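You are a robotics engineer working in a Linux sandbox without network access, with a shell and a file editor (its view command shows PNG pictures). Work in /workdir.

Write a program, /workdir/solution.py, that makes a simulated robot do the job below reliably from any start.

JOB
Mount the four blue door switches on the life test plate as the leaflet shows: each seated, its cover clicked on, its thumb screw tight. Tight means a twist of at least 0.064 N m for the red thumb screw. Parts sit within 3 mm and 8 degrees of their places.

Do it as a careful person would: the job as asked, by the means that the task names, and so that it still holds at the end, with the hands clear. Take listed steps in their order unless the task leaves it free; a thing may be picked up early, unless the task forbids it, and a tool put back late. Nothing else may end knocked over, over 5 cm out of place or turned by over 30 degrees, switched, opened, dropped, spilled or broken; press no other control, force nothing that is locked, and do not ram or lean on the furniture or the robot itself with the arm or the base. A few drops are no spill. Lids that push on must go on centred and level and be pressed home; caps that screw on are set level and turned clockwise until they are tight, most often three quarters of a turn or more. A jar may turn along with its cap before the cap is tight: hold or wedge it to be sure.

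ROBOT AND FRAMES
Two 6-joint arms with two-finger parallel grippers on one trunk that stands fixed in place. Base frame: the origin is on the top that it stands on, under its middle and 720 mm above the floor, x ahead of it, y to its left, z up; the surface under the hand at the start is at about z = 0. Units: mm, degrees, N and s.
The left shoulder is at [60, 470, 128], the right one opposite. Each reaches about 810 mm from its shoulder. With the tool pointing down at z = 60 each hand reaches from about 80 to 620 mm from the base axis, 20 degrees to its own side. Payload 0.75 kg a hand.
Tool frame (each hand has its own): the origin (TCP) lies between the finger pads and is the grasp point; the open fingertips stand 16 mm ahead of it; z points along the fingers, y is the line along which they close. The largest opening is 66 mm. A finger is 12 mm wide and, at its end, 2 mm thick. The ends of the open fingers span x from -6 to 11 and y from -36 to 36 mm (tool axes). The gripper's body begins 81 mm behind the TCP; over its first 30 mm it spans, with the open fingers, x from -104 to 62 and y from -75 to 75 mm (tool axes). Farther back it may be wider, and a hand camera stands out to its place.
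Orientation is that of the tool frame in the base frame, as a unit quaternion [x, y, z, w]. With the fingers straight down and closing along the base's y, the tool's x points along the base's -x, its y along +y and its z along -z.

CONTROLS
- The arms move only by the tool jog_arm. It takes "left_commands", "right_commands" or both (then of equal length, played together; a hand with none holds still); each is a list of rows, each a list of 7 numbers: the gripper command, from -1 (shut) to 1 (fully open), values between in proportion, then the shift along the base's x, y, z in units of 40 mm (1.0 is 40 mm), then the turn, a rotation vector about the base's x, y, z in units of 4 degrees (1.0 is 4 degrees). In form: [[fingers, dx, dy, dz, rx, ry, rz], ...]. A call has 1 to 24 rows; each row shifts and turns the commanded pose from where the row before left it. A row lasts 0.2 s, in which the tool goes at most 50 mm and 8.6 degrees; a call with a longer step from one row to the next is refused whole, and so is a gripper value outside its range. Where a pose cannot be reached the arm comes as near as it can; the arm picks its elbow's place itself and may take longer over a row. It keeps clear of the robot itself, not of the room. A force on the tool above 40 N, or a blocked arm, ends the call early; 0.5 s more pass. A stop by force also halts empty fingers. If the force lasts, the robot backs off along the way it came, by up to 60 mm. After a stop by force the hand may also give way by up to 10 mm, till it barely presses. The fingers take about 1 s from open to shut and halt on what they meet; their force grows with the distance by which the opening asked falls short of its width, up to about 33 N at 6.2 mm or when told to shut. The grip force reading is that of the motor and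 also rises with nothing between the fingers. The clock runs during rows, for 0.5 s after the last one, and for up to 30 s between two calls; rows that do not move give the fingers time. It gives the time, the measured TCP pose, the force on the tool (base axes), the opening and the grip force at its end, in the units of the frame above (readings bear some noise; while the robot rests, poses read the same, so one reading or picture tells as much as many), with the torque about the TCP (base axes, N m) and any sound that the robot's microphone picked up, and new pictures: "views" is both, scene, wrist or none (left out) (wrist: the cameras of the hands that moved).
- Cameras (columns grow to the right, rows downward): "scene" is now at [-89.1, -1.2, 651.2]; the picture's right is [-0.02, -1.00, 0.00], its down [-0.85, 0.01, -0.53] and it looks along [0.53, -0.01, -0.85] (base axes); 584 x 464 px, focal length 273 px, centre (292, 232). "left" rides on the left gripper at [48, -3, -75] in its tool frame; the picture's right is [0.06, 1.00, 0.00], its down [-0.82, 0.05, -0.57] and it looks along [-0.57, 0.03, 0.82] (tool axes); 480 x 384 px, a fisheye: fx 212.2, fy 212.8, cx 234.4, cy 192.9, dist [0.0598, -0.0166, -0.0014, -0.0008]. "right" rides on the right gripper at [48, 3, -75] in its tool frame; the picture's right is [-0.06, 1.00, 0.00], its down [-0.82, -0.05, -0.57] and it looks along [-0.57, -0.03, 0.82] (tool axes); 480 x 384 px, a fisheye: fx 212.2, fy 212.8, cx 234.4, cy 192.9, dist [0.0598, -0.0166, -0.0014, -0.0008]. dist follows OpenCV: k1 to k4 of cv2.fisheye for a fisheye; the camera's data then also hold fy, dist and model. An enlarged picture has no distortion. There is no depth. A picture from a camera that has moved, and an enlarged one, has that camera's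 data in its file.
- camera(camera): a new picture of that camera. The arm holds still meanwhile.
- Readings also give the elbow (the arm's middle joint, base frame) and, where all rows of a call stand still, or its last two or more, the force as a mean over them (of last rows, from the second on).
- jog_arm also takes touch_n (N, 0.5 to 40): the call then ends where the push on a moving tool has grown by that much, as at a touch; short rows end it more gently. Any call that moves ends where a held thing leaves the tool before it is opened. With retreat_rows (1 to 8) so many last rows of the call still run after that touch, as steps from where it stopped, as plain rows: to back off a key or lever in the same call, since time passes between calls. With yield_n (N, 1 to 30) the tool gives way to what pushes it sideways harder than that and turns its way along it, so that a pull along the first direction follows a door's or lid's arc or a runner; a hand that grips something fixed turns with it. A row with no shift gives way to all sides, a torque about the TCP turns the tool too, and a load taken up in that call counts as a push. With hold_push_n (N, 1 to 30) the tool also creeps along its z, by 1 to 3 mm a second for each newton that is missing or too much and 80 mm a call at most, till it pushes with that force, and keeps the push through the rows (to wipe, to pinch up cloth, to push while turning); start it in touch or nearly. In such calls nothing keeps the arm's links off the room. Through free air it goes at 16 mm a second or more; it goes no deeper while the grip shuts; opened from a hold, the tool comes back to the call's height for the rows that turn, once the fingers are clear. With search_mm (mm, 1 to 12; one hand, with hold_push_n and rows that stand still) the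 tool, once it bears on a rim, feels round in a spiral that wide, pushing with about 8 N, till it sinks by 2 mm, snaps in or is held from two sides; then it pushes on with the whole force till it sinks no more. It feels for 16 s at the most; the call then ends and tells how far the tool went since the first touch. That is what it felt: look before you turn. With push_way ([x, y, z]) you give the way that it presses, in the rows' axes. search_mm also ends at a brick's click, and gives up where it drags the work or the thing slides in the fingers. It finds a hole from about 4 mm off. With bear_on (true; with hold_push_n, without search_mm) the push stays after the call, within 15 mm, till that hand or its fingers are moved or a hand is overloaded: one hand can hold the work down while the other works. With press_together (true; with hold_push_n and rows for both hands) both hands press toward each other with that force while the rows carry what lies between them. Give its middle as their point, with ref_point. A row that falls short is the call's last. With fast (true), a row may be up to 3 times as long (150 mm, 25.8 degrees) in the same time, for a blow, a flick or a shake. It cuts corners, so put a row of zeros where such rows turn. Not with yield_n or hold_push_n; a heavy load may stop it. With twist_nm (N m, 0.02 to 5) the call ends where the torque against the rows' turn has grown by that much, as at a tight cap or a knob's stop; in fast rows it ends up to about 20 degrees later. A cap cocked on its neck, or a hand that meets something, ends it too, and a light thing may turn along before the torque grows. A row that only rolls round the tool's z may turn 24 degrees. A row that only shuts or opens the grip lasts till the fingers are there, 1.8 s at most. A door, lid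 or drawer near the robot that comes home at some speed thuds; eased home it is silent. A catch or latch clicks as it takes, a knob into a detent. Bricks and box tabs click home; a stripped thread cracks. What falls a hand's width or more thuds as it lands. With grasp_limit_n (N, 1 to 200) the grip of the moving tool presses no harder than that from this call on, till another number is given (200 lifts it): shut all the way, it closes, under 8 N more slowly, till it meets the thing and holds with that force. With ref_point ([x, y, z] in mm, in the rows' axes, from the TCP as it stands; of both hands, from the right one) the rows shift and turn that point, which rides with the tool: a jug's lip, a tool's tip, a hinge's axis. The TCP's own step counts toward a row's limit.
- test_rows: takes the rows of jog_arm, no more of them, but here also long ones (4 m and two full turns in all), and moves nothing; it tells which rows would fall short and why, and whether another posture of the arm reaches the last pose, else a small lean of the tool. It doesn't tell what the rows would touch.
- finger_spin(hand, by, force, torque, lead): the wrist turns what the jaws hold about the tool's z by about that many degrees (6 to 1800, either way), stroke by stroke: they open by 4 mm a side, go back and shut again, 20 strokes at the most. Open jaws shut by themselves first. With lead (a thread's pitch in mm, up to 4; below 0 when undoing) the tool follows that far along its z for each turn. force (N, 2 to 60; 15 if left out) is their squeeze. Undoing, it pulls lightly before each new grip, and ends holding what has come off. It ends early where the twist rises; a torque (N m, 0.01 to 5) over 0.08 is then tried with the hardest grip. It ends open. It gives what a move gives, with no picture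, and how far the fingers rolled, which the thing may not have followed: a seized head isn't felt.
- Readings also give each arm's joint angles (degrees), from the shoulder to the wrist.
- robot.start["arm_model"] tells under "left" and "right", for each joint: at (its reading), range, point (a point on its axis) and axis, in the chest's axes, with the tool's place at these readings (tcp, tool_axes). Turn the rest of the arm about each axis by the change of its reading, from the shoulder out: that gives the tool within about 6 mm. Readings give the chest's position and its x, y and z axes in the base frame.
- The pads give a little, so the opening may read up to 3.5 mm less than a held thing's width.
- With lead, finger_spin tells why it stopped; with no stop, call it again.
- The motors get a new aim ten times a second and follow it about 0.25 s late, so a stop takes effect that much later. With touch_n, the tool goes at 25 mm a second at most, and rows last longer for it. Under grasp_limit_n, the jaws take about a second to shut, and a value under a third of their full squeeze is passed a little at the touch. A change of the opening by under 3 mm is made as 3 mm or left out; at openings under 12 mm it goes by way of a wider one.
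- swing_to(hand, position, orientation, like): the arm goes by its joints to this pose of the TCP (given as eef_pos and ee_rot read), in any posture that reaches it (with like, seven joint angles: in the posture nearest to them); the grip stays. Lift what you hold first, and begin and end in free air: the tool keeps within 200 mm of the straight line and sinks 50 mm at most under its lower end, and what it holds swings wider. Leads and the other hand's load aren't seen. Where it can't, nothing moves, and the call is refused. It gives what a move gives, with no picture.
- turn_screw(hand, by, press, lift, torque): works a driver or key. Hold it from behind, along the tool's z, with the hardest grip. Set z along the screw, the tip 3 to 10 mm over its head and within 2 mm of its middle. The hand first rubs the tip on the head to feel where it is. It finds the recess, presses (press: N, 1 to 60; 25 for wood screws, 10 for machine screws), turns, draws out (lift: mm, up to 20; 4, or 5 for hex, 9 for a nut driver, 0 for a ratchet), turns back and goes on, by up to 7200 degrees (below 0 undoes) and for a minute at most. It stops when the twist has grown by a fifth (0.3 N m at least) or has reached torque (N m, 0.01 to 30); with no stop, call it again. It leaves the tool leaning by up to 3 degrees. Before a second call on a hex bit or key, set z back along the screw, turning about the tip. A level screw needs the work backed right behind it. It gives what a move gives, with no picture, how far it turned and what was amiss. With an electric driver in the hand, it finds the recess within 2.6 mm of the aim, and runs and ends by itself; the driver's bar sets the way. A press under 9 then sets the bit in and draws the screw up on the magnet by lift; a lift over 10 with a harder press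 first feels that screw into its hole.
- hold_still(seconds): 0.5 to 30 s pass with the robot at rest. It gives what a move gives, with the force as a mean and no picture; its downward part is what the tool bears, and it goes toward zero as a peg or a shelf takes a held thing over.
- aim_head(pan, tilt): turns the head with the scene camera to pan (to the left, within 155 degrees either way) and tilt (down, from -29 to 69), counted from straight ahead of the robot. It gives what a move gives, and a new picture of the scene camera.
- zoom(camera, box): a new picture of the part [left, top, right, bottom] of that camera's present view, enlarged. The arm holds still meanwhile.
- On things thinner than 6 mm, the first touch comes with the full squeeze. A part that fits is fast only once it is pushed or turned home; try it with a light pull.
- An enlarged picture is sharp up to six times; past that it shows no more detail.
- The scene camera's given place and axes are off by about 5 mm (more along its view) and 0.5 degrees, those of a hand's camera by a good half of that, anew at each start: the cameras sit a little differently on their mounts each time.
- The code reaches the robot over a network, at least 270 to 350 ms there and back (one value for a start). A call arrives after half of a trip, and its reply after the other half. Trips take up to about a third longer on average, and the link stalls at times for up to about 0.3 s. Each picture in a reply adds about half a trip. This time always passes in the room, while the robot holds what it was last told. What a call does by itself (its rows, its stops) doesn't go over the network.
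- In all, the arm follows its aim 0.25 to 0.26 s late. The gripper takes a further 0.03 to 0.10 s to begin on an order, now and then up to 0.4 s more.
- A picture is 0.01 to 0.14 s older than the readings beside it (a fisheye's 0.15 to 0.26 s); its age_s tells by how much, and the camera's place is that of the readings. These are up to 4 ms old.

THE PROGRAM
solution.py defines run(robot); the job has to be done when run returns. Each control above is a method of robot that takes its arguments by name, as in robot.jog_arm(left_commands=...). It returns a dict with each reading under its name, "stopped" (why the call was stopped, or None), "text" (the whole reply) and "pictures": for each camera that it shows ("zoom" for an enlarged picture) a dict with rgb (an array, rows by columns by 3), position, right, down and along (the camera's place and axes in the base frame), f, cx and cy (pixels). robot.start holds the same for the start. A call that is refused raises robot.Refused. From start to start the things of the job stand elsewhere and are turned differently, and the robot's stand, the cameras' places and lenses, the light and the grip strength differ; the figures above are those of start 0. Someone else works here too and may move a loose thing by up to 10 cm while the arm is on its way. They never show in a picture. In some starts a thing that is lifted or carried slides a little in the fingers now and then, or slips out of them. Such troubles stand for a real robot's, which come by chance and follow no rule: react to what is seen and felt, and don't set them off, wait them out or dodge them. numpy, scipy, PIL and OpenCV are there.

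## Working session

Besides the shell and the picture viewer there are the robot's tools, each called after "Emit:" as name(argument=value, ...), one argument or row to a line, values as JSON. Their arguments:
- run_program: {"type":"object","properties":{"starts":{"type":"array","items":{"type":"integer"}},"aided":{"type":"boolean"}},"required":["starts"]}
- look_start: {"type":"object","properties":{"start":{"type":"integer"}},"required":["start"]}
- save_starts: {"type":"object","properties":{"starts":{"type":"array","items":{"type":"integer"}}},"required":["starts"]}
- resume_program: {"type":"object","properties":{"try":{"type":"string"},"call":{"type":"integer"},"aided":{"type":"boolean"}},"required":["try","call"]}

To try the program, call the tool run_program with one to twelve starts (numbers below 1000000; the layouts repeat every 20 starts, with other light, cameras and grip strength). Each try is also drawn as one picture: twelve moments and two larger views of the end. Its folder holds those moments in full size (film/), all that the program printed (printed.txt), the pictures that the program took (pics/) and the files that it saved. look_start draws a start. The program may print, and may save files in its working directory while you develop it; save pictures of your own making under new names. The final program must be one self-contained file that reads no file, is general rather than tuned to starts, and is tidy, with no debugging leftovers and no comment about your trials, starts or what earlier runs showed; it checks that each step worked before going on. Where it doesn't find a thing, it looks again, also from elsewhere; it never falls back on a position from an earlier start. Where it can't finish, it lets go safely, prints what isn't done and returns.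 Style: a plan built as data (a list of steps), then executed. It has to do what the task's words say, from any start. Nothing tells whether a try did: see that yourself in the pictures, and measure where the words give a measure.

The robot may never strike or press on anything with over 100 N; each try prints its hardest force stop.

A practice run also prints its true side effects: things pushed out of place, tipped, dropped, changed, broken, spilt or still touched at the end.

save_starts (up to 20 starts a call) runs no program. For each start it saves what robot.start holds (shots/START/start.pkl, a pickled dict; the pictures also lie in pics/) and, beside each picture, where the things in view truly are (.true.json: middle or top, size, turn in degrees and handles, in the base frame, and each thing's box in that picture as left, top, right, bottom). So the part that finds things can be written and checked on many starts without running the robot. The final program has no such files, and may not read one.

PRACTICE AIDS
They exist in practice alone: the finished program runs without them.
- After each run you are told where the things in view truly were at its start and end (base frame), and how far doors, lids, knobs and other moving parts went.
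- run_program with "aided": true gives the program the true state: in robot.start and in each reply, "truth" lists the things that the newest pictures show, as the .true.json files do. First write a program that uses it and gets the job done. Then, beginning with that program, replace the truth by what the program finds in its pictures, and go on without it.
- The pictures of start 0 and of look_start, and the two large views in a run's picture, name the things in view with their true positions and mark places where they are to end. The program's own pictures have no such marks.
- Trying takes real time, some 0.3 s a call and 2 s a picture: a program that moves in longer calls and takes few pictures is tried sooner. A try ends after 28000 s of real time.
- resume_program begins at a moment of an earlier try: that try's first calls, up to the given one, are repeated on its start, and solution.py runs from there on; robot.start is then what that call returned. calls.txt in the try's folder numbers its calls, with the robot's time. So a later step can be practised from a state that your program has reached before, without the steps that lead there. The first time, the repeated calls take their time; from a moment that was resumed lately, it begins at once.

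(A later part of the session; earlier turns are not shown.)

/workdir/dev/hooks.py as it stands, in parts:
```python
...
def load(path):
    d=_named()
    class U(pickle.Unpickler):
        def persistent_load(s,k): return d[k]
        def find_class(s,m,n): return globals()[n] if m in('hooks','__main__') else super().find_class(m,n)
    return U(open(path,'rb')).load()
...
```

View /workdir/runs/045_start107/film.png

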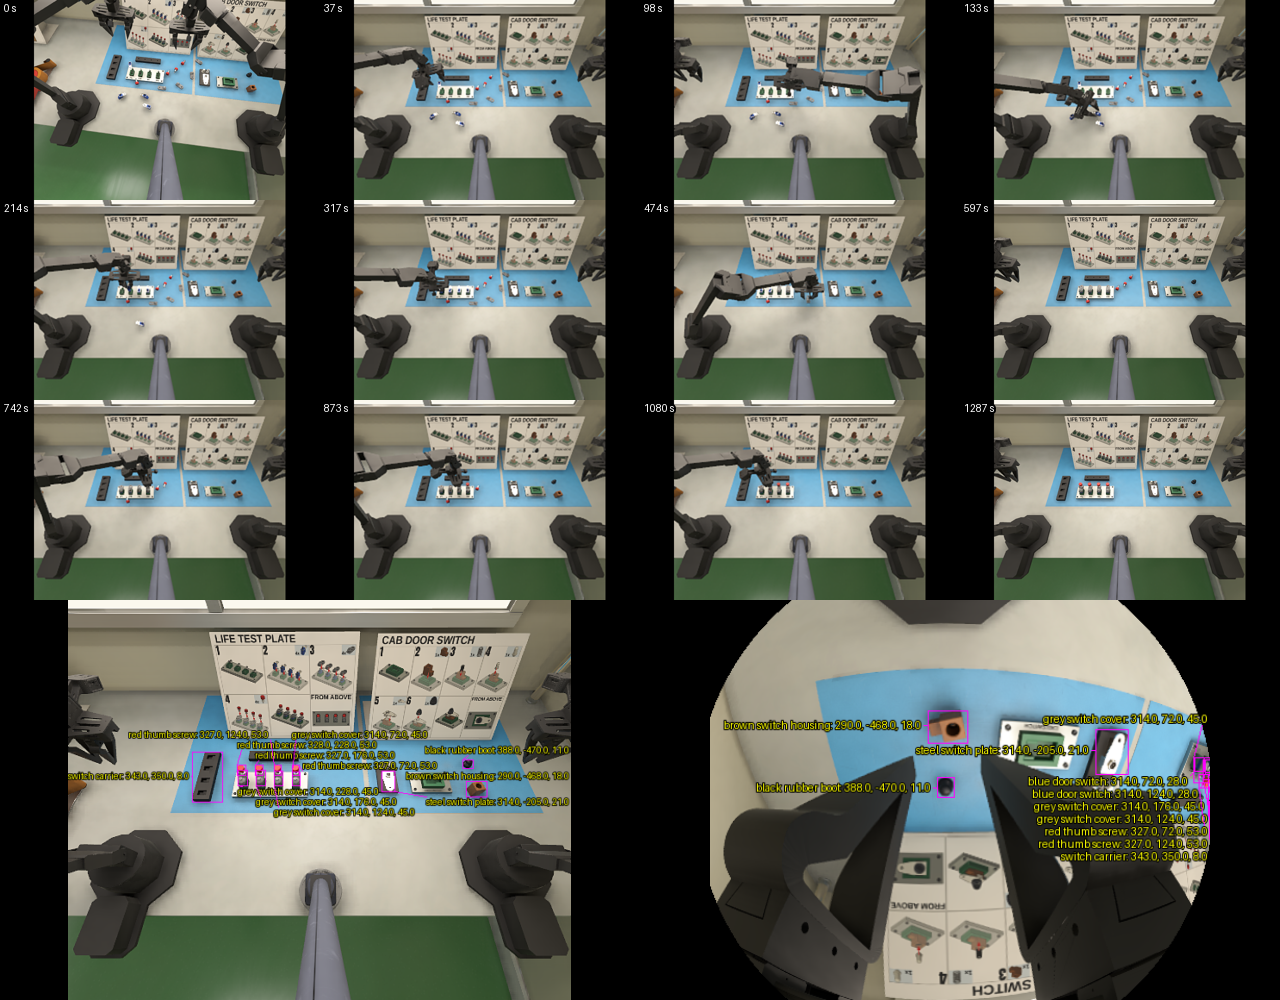

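```bash
cd /workdir && ls runs/045_start107/pics | tail -30; ls runs/045_start107/pics | wc -l; tail -20 runs/045_start107/calls.txt | cut -c1-200
```

```text
524_zoom.json
524_zoom.png
534_zoom.json
534_zoom.png
541_zoom.json
541_zoom.png
610_zoom.json
610_zoom.png
620_zoom.json
620_zoom.png
625_zoom.json
625_zoom.png
633_zoom.json
633_zoom.png
636_zoom.json
636_zoom.png
695_zoom.json
695_zoom.png
703_zoom.json
703_zoom.png
714_zoom.json
714_zoom.png
722_zoom.json
722_zoom.png
726_zoom.json
726_zoom.png
733_zoom.json
733_zoom.png
737_zoom.json
737_zoom.png
238
720 1257.0 s jog_arm
721 1259.4 s jog_arm
722 1260.6 s jog_arm
723 1261.6 s swing_to
724 1262.9 s jog_arm
725 1264.5 s jog_arm
726 1265.5 s swing_to
727 1266.8 s jog_arm
728 1267.8 s jog_arm
729 1269.0 s jog_arm
730 1270.0 s swing_to
731 1271.4 s jog_arm
732 1272.9 s jog_arm
733 1273.9 s swing_to
734 1275.2 s jog_arm
735 1276.2 s jog_arm
736 1278.5 s jog_arm
737 1284.1 s jog_arm
738 1285.9 s jog_arm
739 1286.9 s swing_to
```

```bash
cd /workdir && cat src/g_plan.py src/h_job.py
```

```text
# ---------------------------------------------------------------- planning grasps and routes

JOINT_LOW = np.array([-30, -60, 29, -125, 14, -166])    # the range that plans keep to
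JOINT_HIGH = np.array([75.5, 66, 160, 125, 120, 166])
JOINT_ZONE = np.array([3, 10, 20, 20, 15, 15])          # how near to its ends a posture gets awkward
HOVER = 45          # how far back from a part the hand looks at it
LIFT = 36           # how far a part is lifted before it travels
AT_HAND = (20, 14)  # how far a grasp may be from the one that the hand hovers over, mm and degrees
WIDE, NARROW, RELEASE = 17, 10, 11  # how much wider than a part the fingers open to take it, in tight places, and to let go
SHUT = 4            # how far they are open to push a part
PUSH_HEIGHTS = (3.5, 15.5, 20, 31, 43)  # of their tips then: over the bench, the plate, the blocks, the sockets, the posts
SKEWS = (0, 30, -30)    # by how much closing fingers may have to turn a part that is hard to get at
MOST_TILT = 52      # of a hand that picks or sets down
MOST_SLOPE = 0.65   # of the line along which its fingers close
TIP = np.array([2.5, 0, 16])    # between the fingertips, in the tool frame
PALM = Body([(box(-20, 20, -76, 76, -102, -76), DARK), (box(18, 63, -13, 13, -96, -73), DARK),
             (box(-108, -72, -30, 30, -140, -98), DARK), (box(-72, -36, -30, 30, -140, -110), DARK),
             (box(-36, 30, -34, 34, -235, -88), DARK)], spacing=14)


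@cache
def hand_points(opening):
    """Points on the hand, in the tool frame, and how far each has to keep from things."""
    finger = np.vstack([box(-1.7, 8.4, 0, 1.6, 16, 16), box(-16, 16, 4, 20.5, -24, -24), box(-25, 25, 6, 25, -50, -50)])
    points = Body([(finger[::2] + [0, opening / 2, 0], DARK)], spacing=4).points
    points = np.vstack([points, points * [1, -1, 1], PALM.points])
    return points, np.minimum(0.8 + 0.1 * (TIP[2] - points[:, 2]), 12)


def clearance(arm, joints, opening, things, load=(), most=25):
    """How much room an arm and the points of its load have to spare among the things, up to most."""
    _, elbow, wrist, tool = (arm.base @ frame for frame in arm.linkage.links(joints + arm.offsets))
    points, margins = hand_points(round(opening))
    points = np.vstack([apply(tool, np.vstack([points, *load])), np.linspace(elbow[:3, 3], wrist[:3, 3], 7)])
    margins = np.r_[margins, np.full(len(points) - len(margins) - 7, 2), np.full(7, 45)]
    spare = distance_to(things, points, margins + most) - margins
    return np.maximum(spare, spare / (1 + margins / 10)).min()


def tilt(tools):
    return np.degrees(np.arccos(np.clip(-tools[..., 2, 2], -1, 1)))


def level_enough(tools):
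    return (tilt(tools) < MOST_TILT) & (np.abs(tools[..., 2, 1]) < MOST_SLOPE)


def effort(arm, tools):
    """How awkward tool poses are to reach, to lift from and to draw back from; endless where it can't be done."""
    joints = arm.solve(np.stack([tools, shift(z=LIFT) @ tools, tools @ shift(z=-0.75 * HOVER)]))
    room = (np.minimum(joints - JOINT_LOW, JOINT_HIGH - joints) / JOINT_ZONE).min(0)
    lowest = (tools[..., 2, :3] @ PALM.corners.T).min(-1) + tools[..., 2, 3]
    possible = (room > 0).all(-1) & (lowest > 11) & (np.ptp(joints, axis=0).max(-1) < 30)
    costs = 3 * (np.maximum(1 - room, 0) ** 2).sum(-1) + (tilt(tools) / 25) ** 2 + (np.maximum(22 - lowest, 0) / 8) ** 2
    return np.where(possible, costs, np.inf)


def crowding(arm, tools, opening, things):
    """What it costs that the hand comes so near to things in these poses."""
    spare = 4
    for joints in arm.solve(np.array(tools)):
        spare = clearance(arm, joints, opening, things, most=spare)
        if spare < -2.5:
            return np.inf
    return ((4 - spare) / 2) ** 2 + 8 * max(0, 0.5 - spare)


def route(arm, goal, things, load=()):
    """Postures by which an arm gets to a goal posture with room to spare: it rises and draws back as far as it has to."""
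    things = [*things, FLOOR]

    def spare(joints):
        return clearance(arm, joints, arm.opening if arm.holding else max(arm.opening, 33 * (arm.grip + 1)), things, load)

    def shortfall(postures):
        ends = [(spare(end), arm.tool(end)) for end in (arm.read, goal)]
        worst = 0
        for start, end in zip([arm.read, *postures], postures):
            for joints in arm.between(start, end, 22, 10):
                wanted = min(22, *(room + 0.3 * gap(tool, arm.tool(joints))[0] for room, tool in ends))
                worst = max(worst, wanted - 3 - spare(joints))
        return worst

    options = []
    for rise, draw in ((0, 0), (5, 0), (10, 0), (8, 8), (17, 0), (17, 12), (26, 20), (36, 34)):
        raised = [np.clip(end + [0, -rise, draw, 0, 0, 0], np.minimum(end, JOINT_LOW), np.maximum(end, JOINT_HIGH))
                  for end in (arm.read, goal)]
        postures = [*raised, goal] if rise else [goal]
        options.append((shortfall(postures), postures))
        if options[-1][0] <= 0:
            break
    return min(options, key=lambda option: option[0])[1]


@cache
def pinch_grasps(kind):
    """Tool poses in a part's frame that close on it, and the pinch that each uses."""
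    grasps, pinches = [], []
    for pinch, pitch, side in itertools.product(kind.pinches, range(0, 360, 5), (1, -1)):
        way = rot(pinch.axis * pitch) @ (-X if pinch.axis is Z else -Z)
        grasps.append(pose(np.c_[np.cross(side * pinch.axis, way), side * pinch.axis, way], pinch.centre) @ shift(*Z * pinch.depth - TIP))
        pinches.append(pinch)
    return np.array(grasps), pinches


@dataclass
class Move:
    """How an arm is to take a part, and where the part is to go."""
    arm: Arm
    part: Part
    pinch: Pinch
    grasp: np.ndarray           # the tool's pose in the part's frame
    tool: np.ndarray = None     # and on the part as it lies
    opening: float = 66.0
    depth: float = 0.0          # how far the fingertips reach past the pinch's centre
    cost: float = 0.0
    goal: np.ndarray = None
    mounts: bool = False

    @property
    def hover(self):
        return self.tool @ shift(z=-HOVER)

    def variants(self):
        """The move itself, and as it can be made in tight places: opened less, reaching less far, or to one side."""
        yield self
        opening, spare = max(self.opening - WIDE, self.pinch.width) + NARROW, min(0.6 * self.depth, self.depth - self.pinch.least)
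        for back, aside in itertools.product((0, spare) if spare > 1.8 else (0,), (0, 2.5, -2.5)):
            yield replace(self, opening=opening, depth=self.depth - back, tool=self.tool @ shift(0, aside, -back),
                          grasp=self.grasp @ shift(z=-back), cost=self.cost + 1.5 + 0.8 * back + abs(aside))


def ways_to_take(arm, part, failures, skew=0):
    """Every way in which the arm could close on the part, things around it aside; closing may turn it by the skew."""
    grasps, pinches = pinch_grasps(part.kind)
    widths, depths, leasts, is_spare = np.array([(pinch.width, pinch.depth, pinch.least, pinch is not pinches[0]) for pinch in pinches]).T
    is_axial = np.array([pinch.axis is Z for pinch in pinches])
    side, blindness = part.kind.blind
    hidden = ramp(angle_between((grasps @ arm.mount)[:, :3, 3] - pinches[0].centre, side), 36, 20) ** 2 * (1 - is_spare)
    floor, moves = part.kind.lowest(part.frame), []
    for spin, frame in enumerate(part.kind.alike(part.frame)):
        frame = turned_about(frame, rot(UP * skew), apply(frame, pinches[0].centre))
        tools = frame @ grasps
        slope = np.abs(tools[:, 2, 1])
        openings = np.minimum(widths + np.where(slope < 0.2, WIDE, NARROW) + abs(skew) / 3, 66)
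        lowest = tools[:, 2, :3] @ TIP + tools[:, 2, 3] - 5.4 * np.abs(tools[:, 2, 0]) - (openings / 2 + 1.6) * slope
        back = np.maximum(floor + 1.2 - lowest, 0) / np.maximum(-tools[:, 2, 2], 0.1)
        tools[:, :3, 3] -= tools[:, :3, 2] * back[:, None]
        usable = np.flatnonzero(level_enough(tools) & (depths - back > leasts) & ~(is_axial & (spin > 0)) & ~((is_spare > 0) & (skew != 0)))
        if len(usable):
            costs = 6 * (back / depths) ** 2 + (slope / 0.25) ** 2 + 3 * is_spare + blindness * hidden
            moves += [Move(arm, part, pinches[k], inv(frame) @ tools[k], tools[k], openings[k], depths[k] - back[k], cost)
                      for k, cost in zip(usable, costs[usable] + effort(arm, tools[usable])) if np.isfinite(cost)]
    if moves:
        tools = np.array([move.tool for move in moves])
        extra = sum(8 * close(tools, tool @ turn(z=spin), 20, 25) for tool in failures for spin in (0, 180))
        extra = extra + abs(skew) / 2 - 3 * close(tools, arm.pose @ shift(z=HOVER), *AT_HAND)
        for move, cost in zip(moves, extra):
            move.cost += cost
    return moves


def roomiest(moves, onward, things, count=16):
    """The best moves once room for the hand is counted; onward is the least that each will cost afterwards."""
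    ranked, totals = [], onward + [move.cost for move in moves]
    for k in np.argsort(totals)[:200]:
        if not np.isfinite(totals[k]) or (len(ranked) >= count and totals[k] >= ranked[count - 1][0]):
            break
        chosen = replace(moves[k], cost=np.inf)
        for move in moves[k].variants():
            if move.cost < chosen.cost:
                cost = move.cost + crowding(move.arm, [move.tool, move.tool @ shift(z=-18), move.hover], move.opening, things)
                chosen = replace(move, cost=cost) if cost < chosen.cost else chosen
        if np.isfinite(chosen.cost):
            ranked.append((onward[k] + chosen.cost, chosen))
            ranked.sort(key=lambda item: item[0])
    return [move for _, move in ranked[:count]]


def cheapest(moves, goals, price, things):
    """The move and goal that cost least; price tells what the tool's poses at the goals cost."""
    if not moves:
        return None
    tools = goals @ np.array([move.grasp for move in moves])[:, None]
    costs, checked = price(tools) + [[move.cost] for move in moves], set()
    while len(checked) < 200 and np.isfinite(costs.min()):
        row, column = pair = np.unravel_index(costs.argmin(), costs.shape)
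        move = moves[row]
        if pair in checked:
            return replace(move, goal=goals[column], cost=costs[pair])
        checked.add(pair)
        costs[pair] += crowding(move.arm, [tools[pair], tools[pair] @ shift(z=-25)], move.pinch.width + RELEASE, things)
    return None


def mounting_effort(arm, kind, tools, slack=0):
    return np.where(tilt(tools) < kind.most_tilt + slack, effort(arm, tools) + 2 * (tilt(tools) / kind.most_tilt) ** 2, np.inf)


def plan_seating(move, homes, things, slack=0):
    """The best of these poses in which to mount a part that is held as the move says, if there is one."""
    return cheapest([move], homes, partial(mounting_effort, move.arm, move.part.kind, slack=slack), things)


def plan_mounting(arm, part, home, things, failures):
    """The best way for an arm to take a part straight to its home, if there is one."""
    moves = [move for move in ways_to_take(arm, part, failures) if move.pinch is part.kind.pinches[0]]
    if not moves:
        return None
    goals, price = part.kind.alike(home), partial(mounting_effort, arm, part.kind)
    onward = price(goals @ np.array([move.grasp for move in moves])[:, None]).min(1)
    move = cheapest(roomiest(moves, onward, things), goals, price, things)
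    return move and replace(move, mounts=True)


def headroom(tools, things):
    """What it costs that the wrist comes so near to the tall things in these tool poses."""
    room = distance_to([thing for thing in things if thing[0].high[2] > 100], tools[..., :3, 3] - 170 * tools[..., :3, 2], 105)
    return ((105 - room) / 12) ** 2


def free_places(arms, part, lean, home, things):
    """Poses in which a part could be let go on the bench, and how much trouble it would still be to mount it from each."""
    kind, rarity = part.kind, part.kind.leans.get(lean, 0.02)
    grid = at_height(np.array(list(itertools.product(range(110, 460, 25), range(-250, 380, 25)))), 5)
    room = distance_to(things, grid, 75)
    free = (room > 33) & (norm(grid - home[:3, 3], axis=1) < 260)
    places, poses = np.array([shift(x, y) for x, y, _ in grid[free]])[:, None], kind.resting(lean, 30)
    rests = places @ np.array([kind.settled(frame) for frame in poses])
    values = 60 + norm(rests[..., :3, 3] - home[:3, 3], axis=-1) / 15
    grasps, pinches = pinch_grasps(kind)
    tools = rests[0, 0] @ grasps
    handy = level_enough(tools) & (np.abs(tools[:, 2, 1]) < 0.1)
    direct = handy & (tilt(tools) < MOST_TILT - 8) & [pinch is pinches[0] and k % 4 < 2 for k, pinch in enumerate(pinches)]
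    righted = np.array([kind.resting(usual)[0] for usual in kind.righted])[:, None] @ grasps
    righting = handy & level_enough(righted).any(0) & (rarity > 0.02)
    for arm in arms:
        for k in np.flatnonzero(direct | righting):
            plan = direct[k] and plan_seating(Move(arm, part, pinches[k], grasps[k]), kind.alike(home), things)
            cost = min(plan.cost if plan else np.inf, 15 + 2 * (tilt(righted[:, k]).min() / 25) ** 2 if righting[k] else np.inf)
            if np.isfinite(cost):
                values = np.minimum(values, cost + 1.5 * effort(arm, rests @ grasps[k]) + headroom(rests @ grasps[k], things))
    wanted_room = 75 if rarity else 55
    values += 200 * rarity + ((np.maximum(wanted_room - room, 0) / 10) ** 2 + norm(grid - part.middle, axis=1) / 150)[free, None]
    return (places @ poses).reshape(-1, 4, 4), values.ravel()


def plan_setting_down(arms, moves, home, things):
    """The best of the moves, all of one part, that lays it where it is easier to mount."""
    part, plans = moves[0].part, []
    for lean in dict.fromkeys([*part.kind.righted, *part.kind.leans]):
        if any(plan.cost < 45 for plan in filter(None, plans)):
            break
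        goals, values = free_places(arms, part, lean, home, things)
        values += sum(12 * close(goals, frame, 70, 50) for frame in part.laid)
        values[close(goals, part.frame, 30, 25)] = np.inf
        for arm in {move.arm for move in moves}:
            def price(tools):
                return np.where(level_enough(tools), values + effort(arm, tools) + (tools[..., 2, 1] / 0.25) ** 2, np.inf)
            own = [move for move in moves if move.arm is arm]
            tools = goals[0] @ np.array([move.grasp for move in own])
            onward = np.where(level_enough(tools), (tilt(tools) / 25) ** 2, np.inf)
            plans.append(cheapest(roomiest(own, onward, things), goals, price, things))
    return min(filter(None, plans), key=lambda move: move.cost, default=None)


def way_out(frame, things):
    """How far along a frame's x a part can be pushed toward free room, and how much room it has there."""
    ahead = np.arange(40, 170, 8)
    room = distance_to(things, apply(frame, np.outer(ahead, X) + 5 * Z)).clip(0)
    most = np.maximum.accumulate(room)
    room[np.logical_or.accumulate((most > 8) & (room < most / 2))] = 0
< truncated lines 275-496 >
...the hand camera")
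        return picture, found.frame @ inv(plate)

    def sits(self, arm, station, part):
        """Whether the hand camera shows a part at its home."""
        kind = part.kind
        part.frame = home = self.bench.home(kind, station)
        picture, offset = self.sight(arm, station, [part])
        screens = [arm.fingers, *((body, offset @ frame) for body, frame in near(self.bench.things(), part.middle, 40))]
        found = locate(picture, kind.body, [offset @ home], 6, (3, 3, 3, 5, 5, 5), 1, screens)
        seen = inv(offset) @ found.frame
        miss = apply(seen, kind.body.middle) - part.middle
        angle = angle_between(seen[:3, 2], UP) if kind is SCREW else gap(seen, home)[1]
        return found.quality > kind.plausible and norm(miss[:2]) < 2.8 and -6.5 < miss[2] < 3.2 and angle < 7

    def check(self, arm, station, part):
        """See that a part sits at its home, looking from other sides where one look leaves a doubt."""
        kind = part.kind
        self.bench.mounted.pop((kind, station), None)
        views = (view for height in (70, 100) for view in views_of(arm, part.frame, height, self.bench.things(), 1))
        while not self.sits(arm, station, part):
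            view = next(views, None)
            if view is None:
                self.bench.loose.append(part)
                raise Trouble(f"the {kind.name} does not sit at its place")
            self.go(arm, view)
        self.bench.mounted[kind, station] = part

    # ------------------------------------------------ taking parts and laying them down

    def choose(self, parts, home):
        """The best move that brings one of the parts to its home, or nearer to that."""
        arms, things = self.arms.values(), self.bench.things
        parts = [part for part in parts if sum(norm(tool[:3, 3] - part.middle) < NEARBY for tool in self.failures) < 2]
        moves = [plan_mounting(arm, part, home, things(part), self.failures) for part in parts for arm in arms]
        for part in parts if all(move.cost > 22 for move in filter(None, moves)) else ():
            ways = [move for arm in arms for skew in SKEWS for move in ways_to_take(arm, part, self.failures, skew)]
            moves.append(ways and plan_setting_down(arms, ways, home, things(part)))
        return min(filter(None, moves), key=lambda move: move.cost + 8 * (not move.mounts) + move.part.middle[1] / 100, default=None)

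    def approach(self, kind, home):
        """Bring a hand over a part, and settle there how to take it."""
        parts = [part for part in self.bench.loose if part.kind is kind]
        if not parts:
            raise Trouble(f"no {kind.name} is in view")
        parts = list(filter(self.bench.is_on_plate, parts)) or parts
        move = self.choose(parts, home)
        for part in parts:
            if arm := not move and self.view(shift(*part.middle), 80):
                self.inspect(arm, part)
                move = self.choose([part], home)
        for _ in range(4):
            if not move:
                self.push_free(parts[0].middle, parts[0])
                break
            self.intended, arm, hover = move, move.arm, move.hover
            arm.grip = move.opening / 33 - 1
            self.go(arm, hover)
            self.inspect(arm, move.part)
            move = self.choose([move.part], home) or self.choose(parts, home)
            if move and move.arm is arm and close(move.hover, hover, *AT_HAND):
                return move
        raise Trouble(f"no {kind.name} could be taken as it lay")

    def push_free(self, place, part=None):
        """Push what lies at a place toward the open, as far as it goes lightly; returns whether a hand got to it."""
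        self.failures = [tool for tool in self.failures if norm(tool[:3, 3] - place) > NEARBY]
        plan = plan_push(self.arms.values(), place, self.bench.plate, self.bench.things(part), self.pushes)
        if plan:
            arm, path = plan
            self.pushes.append(apply(path[0], TIP))
            self.intended, arm.grip = None, SHUT / 33 - 1
            self.go(arm, path[0])
            for tool in path:
                arm.glide(tool, 4)
                if gap(arm.pose, tool)[0] > 6:
                    break
            arm.anchor()
            arm.glide(shift(z=LIFT) @ arm.pose)
        return bool(plan)

    def take_hold(self, move):
        self.intended, arm, part = move, move.arm, move.part
        arm.grip, arm.clicked = move.opening / 33 - 1, False
        arm.glide(move.tool @ shift(z=-28), 8)
        for back in (12, 3):
            arm.glide(move.tool @ shift(z=-back))
        arm.settle(move.tool, TIP, 1.2, 1.0, 4)
        miss = apply(inv(move.tool) @ arm.pose, TIP) - TIP
        if norm(miss[:2]) > 3.5 or miss[2] < min(-2.5, move.pinch.least + 1 - move.depth):
            raise Trouble(f"the fingers do not get round the {part.kind.name}")
        arm.set_opening(0)
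        if not -4.5 < arm.opening - move.pinch.width < 2:
            raise Trouble(f"the fingers shut to {arm.opening} mm on the {part.kind.name}")
        move.grasp, self.carried = move.grasp @ shift(miss[0], 0, miss[2]), move
        self.bench.loose.remove(part)

    def draw_up(self, tool):
        """Raise the held part; one that does not come along no longer counts as carried, and is let go where it is."""
        move, self.carried = self.carried, None
        move.arm.glide(tool, 8)
        if gap(move.arm.pose, tool)[0] > 14:
            raise Trouble(f"the {move.part.kind.name} is caught")
        self.carried = move

    def lift(self, move):
        self.draw_up(shift(z=LIFT) @ move.tool)
        self.measure_grasp(move, move.arm.look(apply(move.arm.pose @ inv(move.grasp), move.part.kind.body.bounds), 60))
        self.intended = None

    def let_go(self, arm):
        """Open the fingers a little and draw them back."""
        if arm.grip < -0.9:
            arm.set_opening(arm.opening + RELEASE + 1)
        self.carried = None
        arm.glide(arm.pose @ shift(z=-HOVER), 8)

    def lay_aside(self, move, home):
        """Lay the held part on the bench where it is best taken from anew, or else back where it lay."""
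        arm, part = move.arm, move.part
        plan = plan_setting_down(self.arms.values(), [replace(move, tool=arm.pose, cost=0)], home, self.bench.things())
        tool = plan.goal @ move.grasp if plan else move.tool
        self.go(arm, shift(z=OVER) @ tool)
        for height in (8, 0.5):
            arm.glide(shift(z=height) @ tool)
        arm.anchor()
        part.frame = part.kind.settled(plan.goal) if plan else tool @ inv(move.grasp)
        part.laid += (part.frame,)
        self.bench.loose.append(part)
        self.let_go(arm)

    # ------------------------------------------------ mounting

    def is_mounted(self, kind, station):
        return (kind, station) in self.bench.mounted

    def mount(self, kind, station):
        """Bring a part to its home at a station, laying it down on the way where it has to be taken otherwise."""
        home = self.bench.home(kind, station)
        if self.surveyed is not kind:
            self.survey(kind)
        for part in self.bench.loose if (kind, station) in self.fastened else ():
            if part.kind is kind and close(kind.alike(part.frame), home, 8, 12).any():
                self.bench.loose.remove(part)
                self.bench.mounted[kind, station] = Part(kind, home)
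                return None
        for _ in range(5):
            move = self.approach(kind, home)
            self.take_hold(move)
            is_in = close(kind.alike(move.part.frame), home, 7 if kind is SCREW else 3.5, 6).any()
            if not (is_in and self.seat(move, station, 0)):
                self.lift(move)
                if not (move.mounts and self.put_in(move, station)):
                    self.lay_aside(move, home)
                    continue
            return self.check(move.arm, station, move.part)
        raise Trouble(f"the {kind.name} does not go into its place")

    def fits(self, move, homes):
        """Whether the part, as it is held, can be mounted in one of these poses; the best becomes the move's goal."""
        plan = plan_seating(move, homes, self.bench.things(), slack=6)
        move.goal = plan and plan.goal
        return bool(plan)

    def put_in(self, move, station):
        """Line the held part up over its station, lower it and let go; returns whether it went in."""
        arm, part, kind = move.arm, move.part, move.part.kind
        if not self.fits(move, kind.alike(self.bench.home(kind, station))):
            return False
        self.go(arm, shift(z=OVER) @ move.goal @ move.grasp)
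        arm.clicked = False
        for _ in range(3):
            part.frame = arm.pose @ inv(move.grasp)
            picture, offset = self.sight(arm, station, [part])
            self.measure_grasp(move, picture)
            if not self.fits(move, move.goal[None]):
                break
            home = offset @ move.goal
            if self.seat(move, station, self.lower(move, home)):
                return True
            self.draw_up(shift(z=OVER - self.height(move, home)) @ arm.pose)
        return False

    @staticmethod
    def height(move, home):
        return (inv(home) @ move.arm.pose @ inv(move.grasp))[2, 3]

    def lower(self, move, home):
        """Lower the held part to its home till something holds it up; returns how high over it it is then."""
        (x, z), *path = DESCENT[move.part.kind]
        move.arm.settle(home @ shift(x, 0, z) @ move.grasp, inv(move.grasp)[:3, 3], 0.7)
        for x, z in path:
            move.arm.glide(home @ shift(x, 0, z) @ move.grasp, 3)
            if self.height(move, home) > z + 4.5:
                break
        move.arm.anchor()
        return self.height(move, home)

    def seat(self, move, station, height):
        """Let go of the held part, so high over its home, if it is in; returns whether it was."""
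        seated = self.snap_on(move.arm, station, height) if move.part.kind is COVER else height < 3
        if seated:
            self.intended, self.turned[station] = None, 0
            self.let_go(move.arm)
        return seated

    def snap_on(self, arm, station, height):
        """Press the held cover on till it clicks, feeling round for the switch where it rests too high."""
        press, feel = partial(arm.push_down, 30, 10), partial(arm.push_down, 22, 3, search_mm=3)
        for push in (press, feel, press) if height < 5 else (feel, press) if height < 8.5 else ():
            if not arm.clicked:
                push()
        if arm.clicked:
            self.fastened.add((COVER, station))
        return arm.clicked

    def tighten(self, station):
        """Turn a screw in, stroke by stroke, till the wrist has felt it tight twice."""
        head = self.bench.home(SCREW, station) @ shift(z=40)
        tools = head @ np.array([turn(z=yaw) @ DOWN for yaw in range(0, 360, 30)])
        arm = min(self.arms.values(), key=lambda arm: effort(arm, tools).min())
        tool = min(tools, key=lambda tool: abs(arm.solve(tool)[5]))
        tool = tool @ turn(z=-STROKE - arm.linkage.sign * arm.solve(tool)[5]) @ shift(x=-1)
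        arm.grip = 30 / 33 - 1
        self.go(arm, shift(z=OVER) @ tool)
        tool = self.sight(arm, station)[1] @ tool
        arm.glide(shift(z=16) @ tool)
        tight = 0
        while tight < 2 and self.turned[station] < THREAD + 1000:
            arm.settle(shift(z=-0.6 * SINKING * min(self.turned[station] / THREAD, 1)) @ tool, TIP - 4 * Z)
            arm.anchor()
            arm.set_opening(0)
            if not 16 < arm.opening < 21:
                self.let_go(arm)
                self.check(arm, station, self.bench.mounted[SCREW, station])
                raise Trouble("the fingers do not hold the screw's head")
            stopped = self.stroke(arm, station, self.turned[station] > THREAD - 600 or tight)
            tight = 0 if not stopped else tight + 1 if arm.rolled < 45 - STROKE else 1
            arm.set_opening(30)
            arm.roll(-STROKE, 22)
        self.let_go(arm)
        if tight < 2:
            self.fastened.remove((SCREW, station))
            self.bench.loose.append(self.bench.mounted.pop((SCREW, station)))
            raise Trouble("the screw does not take its thread")
        if self.turned[station] < THREAD / 2:
            raise Trouble("the screw binds before it is home")

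    def stroke(self, arm, station, gently):
        """Turn the held screw by one stroke; returns whether the twist stopped it."""
        self.fastened.add((SCREW, station))
        try:
            arm.roll(*((0, 7) if gently else (STROKE, 22)), twist_nm=TWIST)
            return False
        except Tight:
            return True
        finally:
            self.turned[station] += arm.rolled + STROKE


# ---------------------------------------------------------------- the plan

ATTEMPTS = 12


@dataclass(frozen=True)
class Step:
    name: str
    action: Callable
    arguments: tuple = ()
    holds: Callable = lambda *_: True   # whether its result still stands


def mounting(words, kind, station):
    return Step(f"{words} at {station}", Job.mount, (kind, station), Job.is_mounted)


PLAN = [Step("draw the arms back", Job.wake),
        Step("find the plate and the parts", Job.find_plate),
        *(Step(f"calibrate the {side} arm", Job.calibrate, (side,)) for side in ("left", "right")),
        *(mounting("seat the switch", SWITCH, station) for station in STATIONS),
        *(mounting("click on the cover", COVER, station) for station in STATIONS),
        *(step for station in STATIONS for step in (mounting("put in the screw", SCREW, station),
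                                                    Step(f"tighten the screw at {station}", Job.tighten, (station,)))),
        Step("clear the hands", Job.clear_hands)]


def attempt(job, name, action, *arguments):
    """Whether an action went through without trouble."""
    try:
        action(job, *arguments)
        return True
    except (Trouble, job.robot.Refused) as trouble:
        print(f"{name}: {trouble}")
        return False


def carry_out(job, done):
    """Take the first open step till none is left; after each trouble the hands are freed. Returns the steps not done."""
    troubles = Counter()
    while pending := [step for step in PLAN if step not in done or not step.holds(job, *step.arguments)]:
        step = pending[0]
        if attempt(job, step.name, step.action, *step.arguments):
            done.add(step)
            continue
        troubles[step] += 1
        if not any(attempt(job, "free the hands", Job.recover) for _ in range(4)) or troubles[step] == ATTEMPTS:
            break
    return pending


def run(robot):
    pending = carry_out(Job(robot), set())
    print("Not done: " + "; ".join(step.name for step in pending) if pending else "All four switches are mounted.")
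```

```bash
cd /workdir && cat mont.py | head -30; P=runs/045_start107/pics; python3 mont.py /tmp/m107.png 3 0.8 $P/714_zoom.png $P/722_zoom.png $P/726_zoom.png $P/733_zoom.png $P/737_zoom.png runs/045_start107/film/05_317s.png; cmp runs/045_start107/solution.py solution.py && echo same
```

```text
import cv2,sys,numpy as np
def montage(ims,cols,out,scale=1.0):
    h=max(i.shape[0] for i in ims); w=max(i.shape[1] for i in ims)
    rows=(len(ims)+cols-1)//cols
    M=np.zeros((rows*h,cols*w,3),np.uint8)
    for k,i in enumerate(ims):
        M[k//cols*h:k//cols*h+i.shape[0],k%cols*w:k%cols*w+i.shape[1]]=i
    if scale!=1: M=cv2.resize(M,None,fx=scale,fy=scale,interpolation=cv2.INTER_CUBIC if scale>1 else cv2.INTER_AREA)
    cv2.imwrite(out,M)
if __name__=='__main__':
    out,cols,scale=sys.argv[1],int(sys.argv[2]),float(sys.argv[3])
    ims=[]
    for f in sys.argv[4:]:
        i=cv2.imread(f); cv2.putText(i,f.split('/')[-1][:-4],(3,14),0,0.5,(0,0,0),3); cv2.putText(i,f.split('/')[-1][:-4],(3,14),0,0.5,(0,255,255),1); ims.append(i)
    print([i.shape[:2] for i in ims])
    montage(ims,cols,out,scale)
[(480, 480), (480, 480), (480, 480), (480, 480), (480, 480), (400, 640)]
same
```

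View /tmp/m107.png

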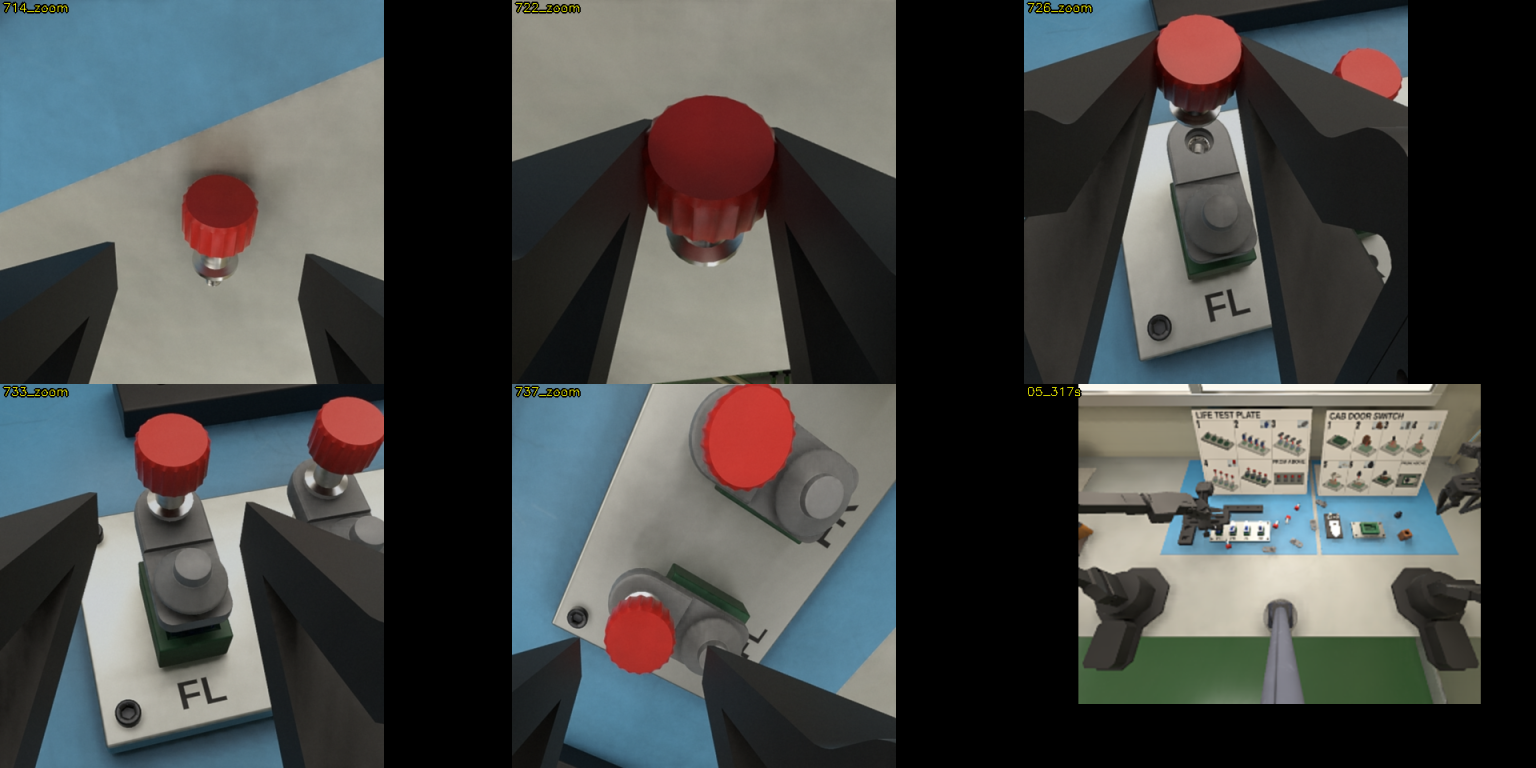

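```bash
cd /workdir && python3 - <<'E'
import json,glob,os
for d,lo,hi in (("runs/045_start107",280,400),):
    fs=sorted(glob.glob(d+"/pics/*.json"))
    j=json.load(open(fs[-1])); print({k:(v if not isinstance(v,list) else '...') for k,v in j.items()})
E
awk '$2>290 && $2<420' runs/045_start107/calls.txt | grep -n "zoom\|camera" | head -30; ls runs/045_start107/pics/*.png | sed 's/.*\///' | tr '\n' ' '
```

```text
{'position': '...', 'right': '...', 'down': '...', 'along': '...', 'f': 528.3, 'cx': 171.3, 'cy': 441.9, 'age_s': 0.228}
5:182 295.9 s zoom
8:185 302.5 s zoom
21:198 320.0 s zoom
24:201 325.8 s camera
25:202 326.2 s zoom
26:203 326.7 s zoom
27:204 327.1 s zoom
28:205 327.6 s zoom
29:206 328.0 s zoom
30:207 328.5 s zoom
33:210 336.9 s zoom
41:218 348.2 s zoom
45:222 359.2 s zoom
56:233 375.6 s zoom
59:236 381.7 s zoom
67:244 393.1 s zoom
70:247 399.1 s zoom
000_left.png 000_right.png 000_scene.png 009_scene.png 010_scene.png 011_zoom.png 012_zoom.png 013_zoom.png 014_zoom.png 015_zoom.png 016_zoom.png 017_scene.png 018_zoom.png 019_zoom.png 020_zoom.png 021_zoom.png 022_zoom.png 023_zoom.png 026_zoom.png 030_zoom.png 035_zoom.png 040_zoom.png 046_zoom.png 049_zoom.png 052_zoom.png 060_zoom.png 065_zoom.png 069_zoom.png 073_zoom.png 077_zoom.png 081_scene.png 082_zoom.png 083_zoom.png 084_zoom.png 085_zoom.png 086_zoom.png 087_zoom.png 091_zoom.png 099_zoom.png 103_zoom.png 115_zoom.png 119_zoom.png 127_zoom.png 132_zoom.png 141_zoom.png 144_zoom.png 152_zoom.png 156_zoom.png 166_zoom.png 169_zoom.png 176_scene.png 177_zoom.png 178_zoom.png 179_zoom.png 180_zoom.png 181_zoom.png 182_zoom.png 187_zoom.png 194_zoom.png 205_zoom.png 213_zoom.png 217_zoom.png 231_zoom.png 234_scene.png 235_zoom.png 236_zoom.png 237_zoom.png 238_zoom.png 239_zoom.png 240_zoom.png 243_zoom.png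 252_zoom.png 256_zoom.png 268_zoom.png 272_zoom.png 280_zoom.png 283_zoom.png 299_zoom.png 306_zoom.png 314_zoom.png 327_zoom.png 335_zoom.png 338_zoom.png 352_zoom.png 357_zoom.png 368_zoom.png 382_zoom.png 390_zoom.png 393_zoom.png 404_zoom.png 408_scene.png 409_zoom.png 410_zoom.png 411_zoom.png 412_zoom.png 413_zoom.png 414_zoom.png 418_zoom.png 428_zoom.png 433_zoom.png 442_zoom.png 446_zoom.png 511_zoom.png 520_zoom.png 524_zoom.png 534_zoom.png 541_zoom.png 610_zoom.png 620_zoom.png 625_zoom.png 633_zoom.png 636_zoom.png 695_zoom.png 703_zoom.png 714_zoom.png 722_zoom.png 726_zoom.png 733_zoom.png 737_zoom.png 
```

View /workdir/runs/045_start105/film.png

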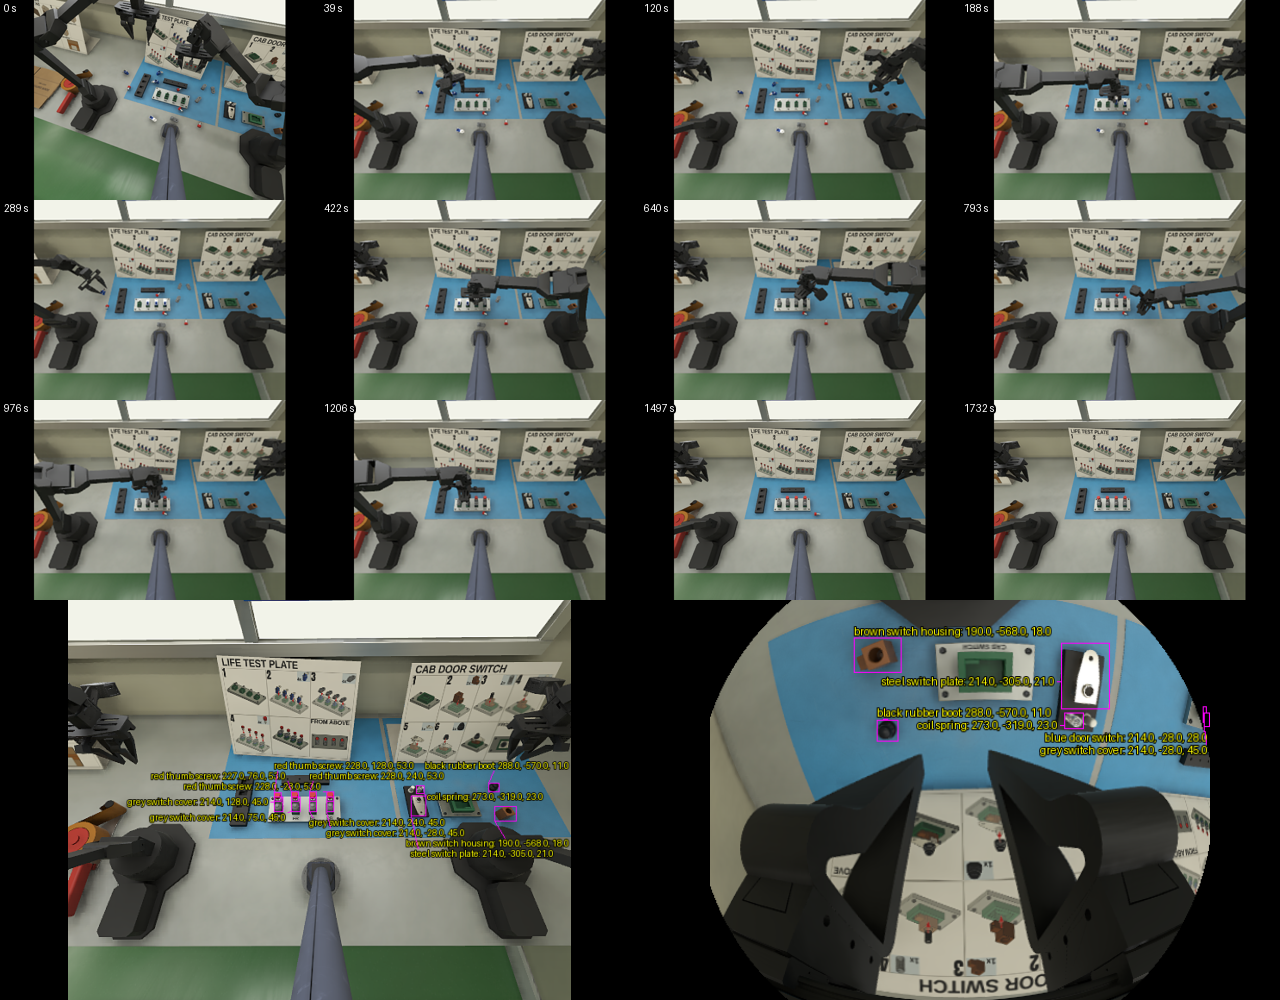

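```bash
cd /workdir && P=runs/045_start107/pics; python3 mont.py /tmp/m107b.png 4 0.7 $P/166_zoom.png $P/169_zoom.png $P/187_zoom.png $P/194_zoom.png $P/205_zoom.png $P/213_zoom.png $P/217_zoom.png $P/231_zoom.png; ls runs/045_start105/pics/*.png | sed 's/.*\///' | tail -60 | tr '\n' ' '
```

```text
[(480, 480), (480, 480), (480, 480), (480, 480), (480, 480), (480, 480), (480, 480), (480, 480)]
685_zoom.png 748_zoom.png 762_scene.png 763_zoom.png 764_zoom.png 765_zoom.png 766_zoom.png 767_zoom.png 768_zoom.png 771_zoom.png 785_scene.png 786_zoom.png 787_zoom.png 788_zoom.png 789_zoom.png 790_zoom.png 791_zoom.png 794_zoom.png 814_scene.png 815_zoom.png 816_zoom.png 817_zoom.png 818_zoom.png 819_zoom.png 820_zoom.png 824_zoom.png 828_zoom.png 842_scene.png 843_zoom.png 844_zoom.png 845_zoom.png 846_zoom.png 847_zoom.png 848_zoom.png 852_zoom.png 856_zoom.png 870_scene.png 871_zoom.png 872_zoom.png 873_zoom.png 874_zoom.png 875_zoom.png 876_zoom.png 879_zoom.png 904_scene.png 905_zoom.png 906_zoom.png 907_zoom.png 908_zoom.png 909_zoom.png 910_zoom.png 913_zoom.png 921_zoom.png 931_zoom.png 938_zoom.png 951_zoom.png 961_zoom.png 965_zoom.png 972_zoom.png 976_zoom.png 
```

View /tmp/m107b.png

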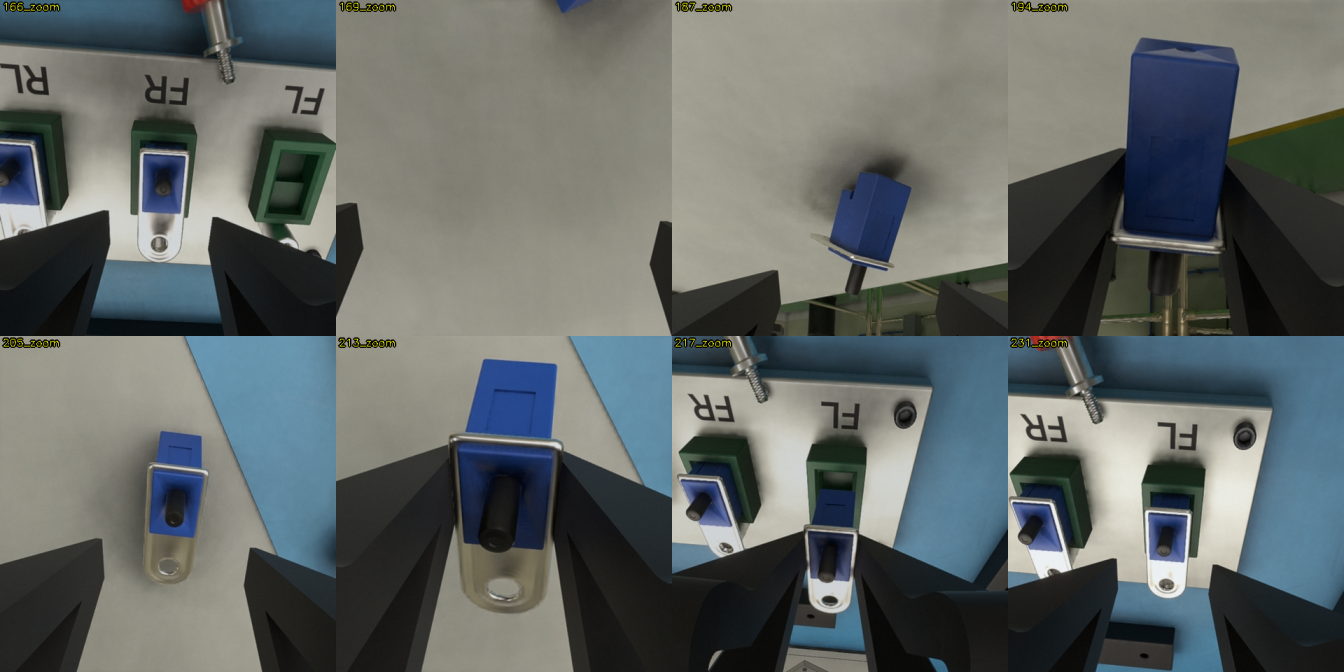

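```bash
cd /workdir && P=runs/045_start105/pics; python3 mont.py /tmp/m105.png 4 0.7 $P/748_zoom.png $P/771_zoom.png $P/794_zoom.png $P/824_zoom.png $P/852_zoom.png $P/879_zoom.png $P/913_zoom.png $P/921_zoom.png $P/931_zoom.png $P/938_zoom.png $P/965_zoom.png $P/972_zoom.png; cat runs/045_start*/printed.txt | sort | uniq -c; grep -n "^TWIST\|^THREAD\|^STROKE" solution.py; grep -n "#" solution.py | grep -i "start\b\|trial\|run \|earlier\|debug" | head
```

```text
[(480, 480), (480, 480), (480, 480), (480, 480), (480, 480), (480, 480), (480, 480), (480, 480), (480, 480), (480, 480), (480, 480), (480, 480)]
     12 All four switches are mounted.
      1 click on the cover at RL: the cover is not where it was
      2 put in the screw at FL: no screw could be taken as it lay
      4 put in the screw at FL: the fingers do not get round the screw
      1 seat the switch at FL: the fingers do not get round the switch
      1 seat the switch at FL: the switch is not where it was
1464:STROKE = 160        # the wrist turns a screw from minus to plus this angle, and only to zero near the end
1465:TWIST = 0.14        # N m at which a screw counts as tight
1466:THREAD = 1440       # degrees from a screw that stands in its hole to a tight one
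```

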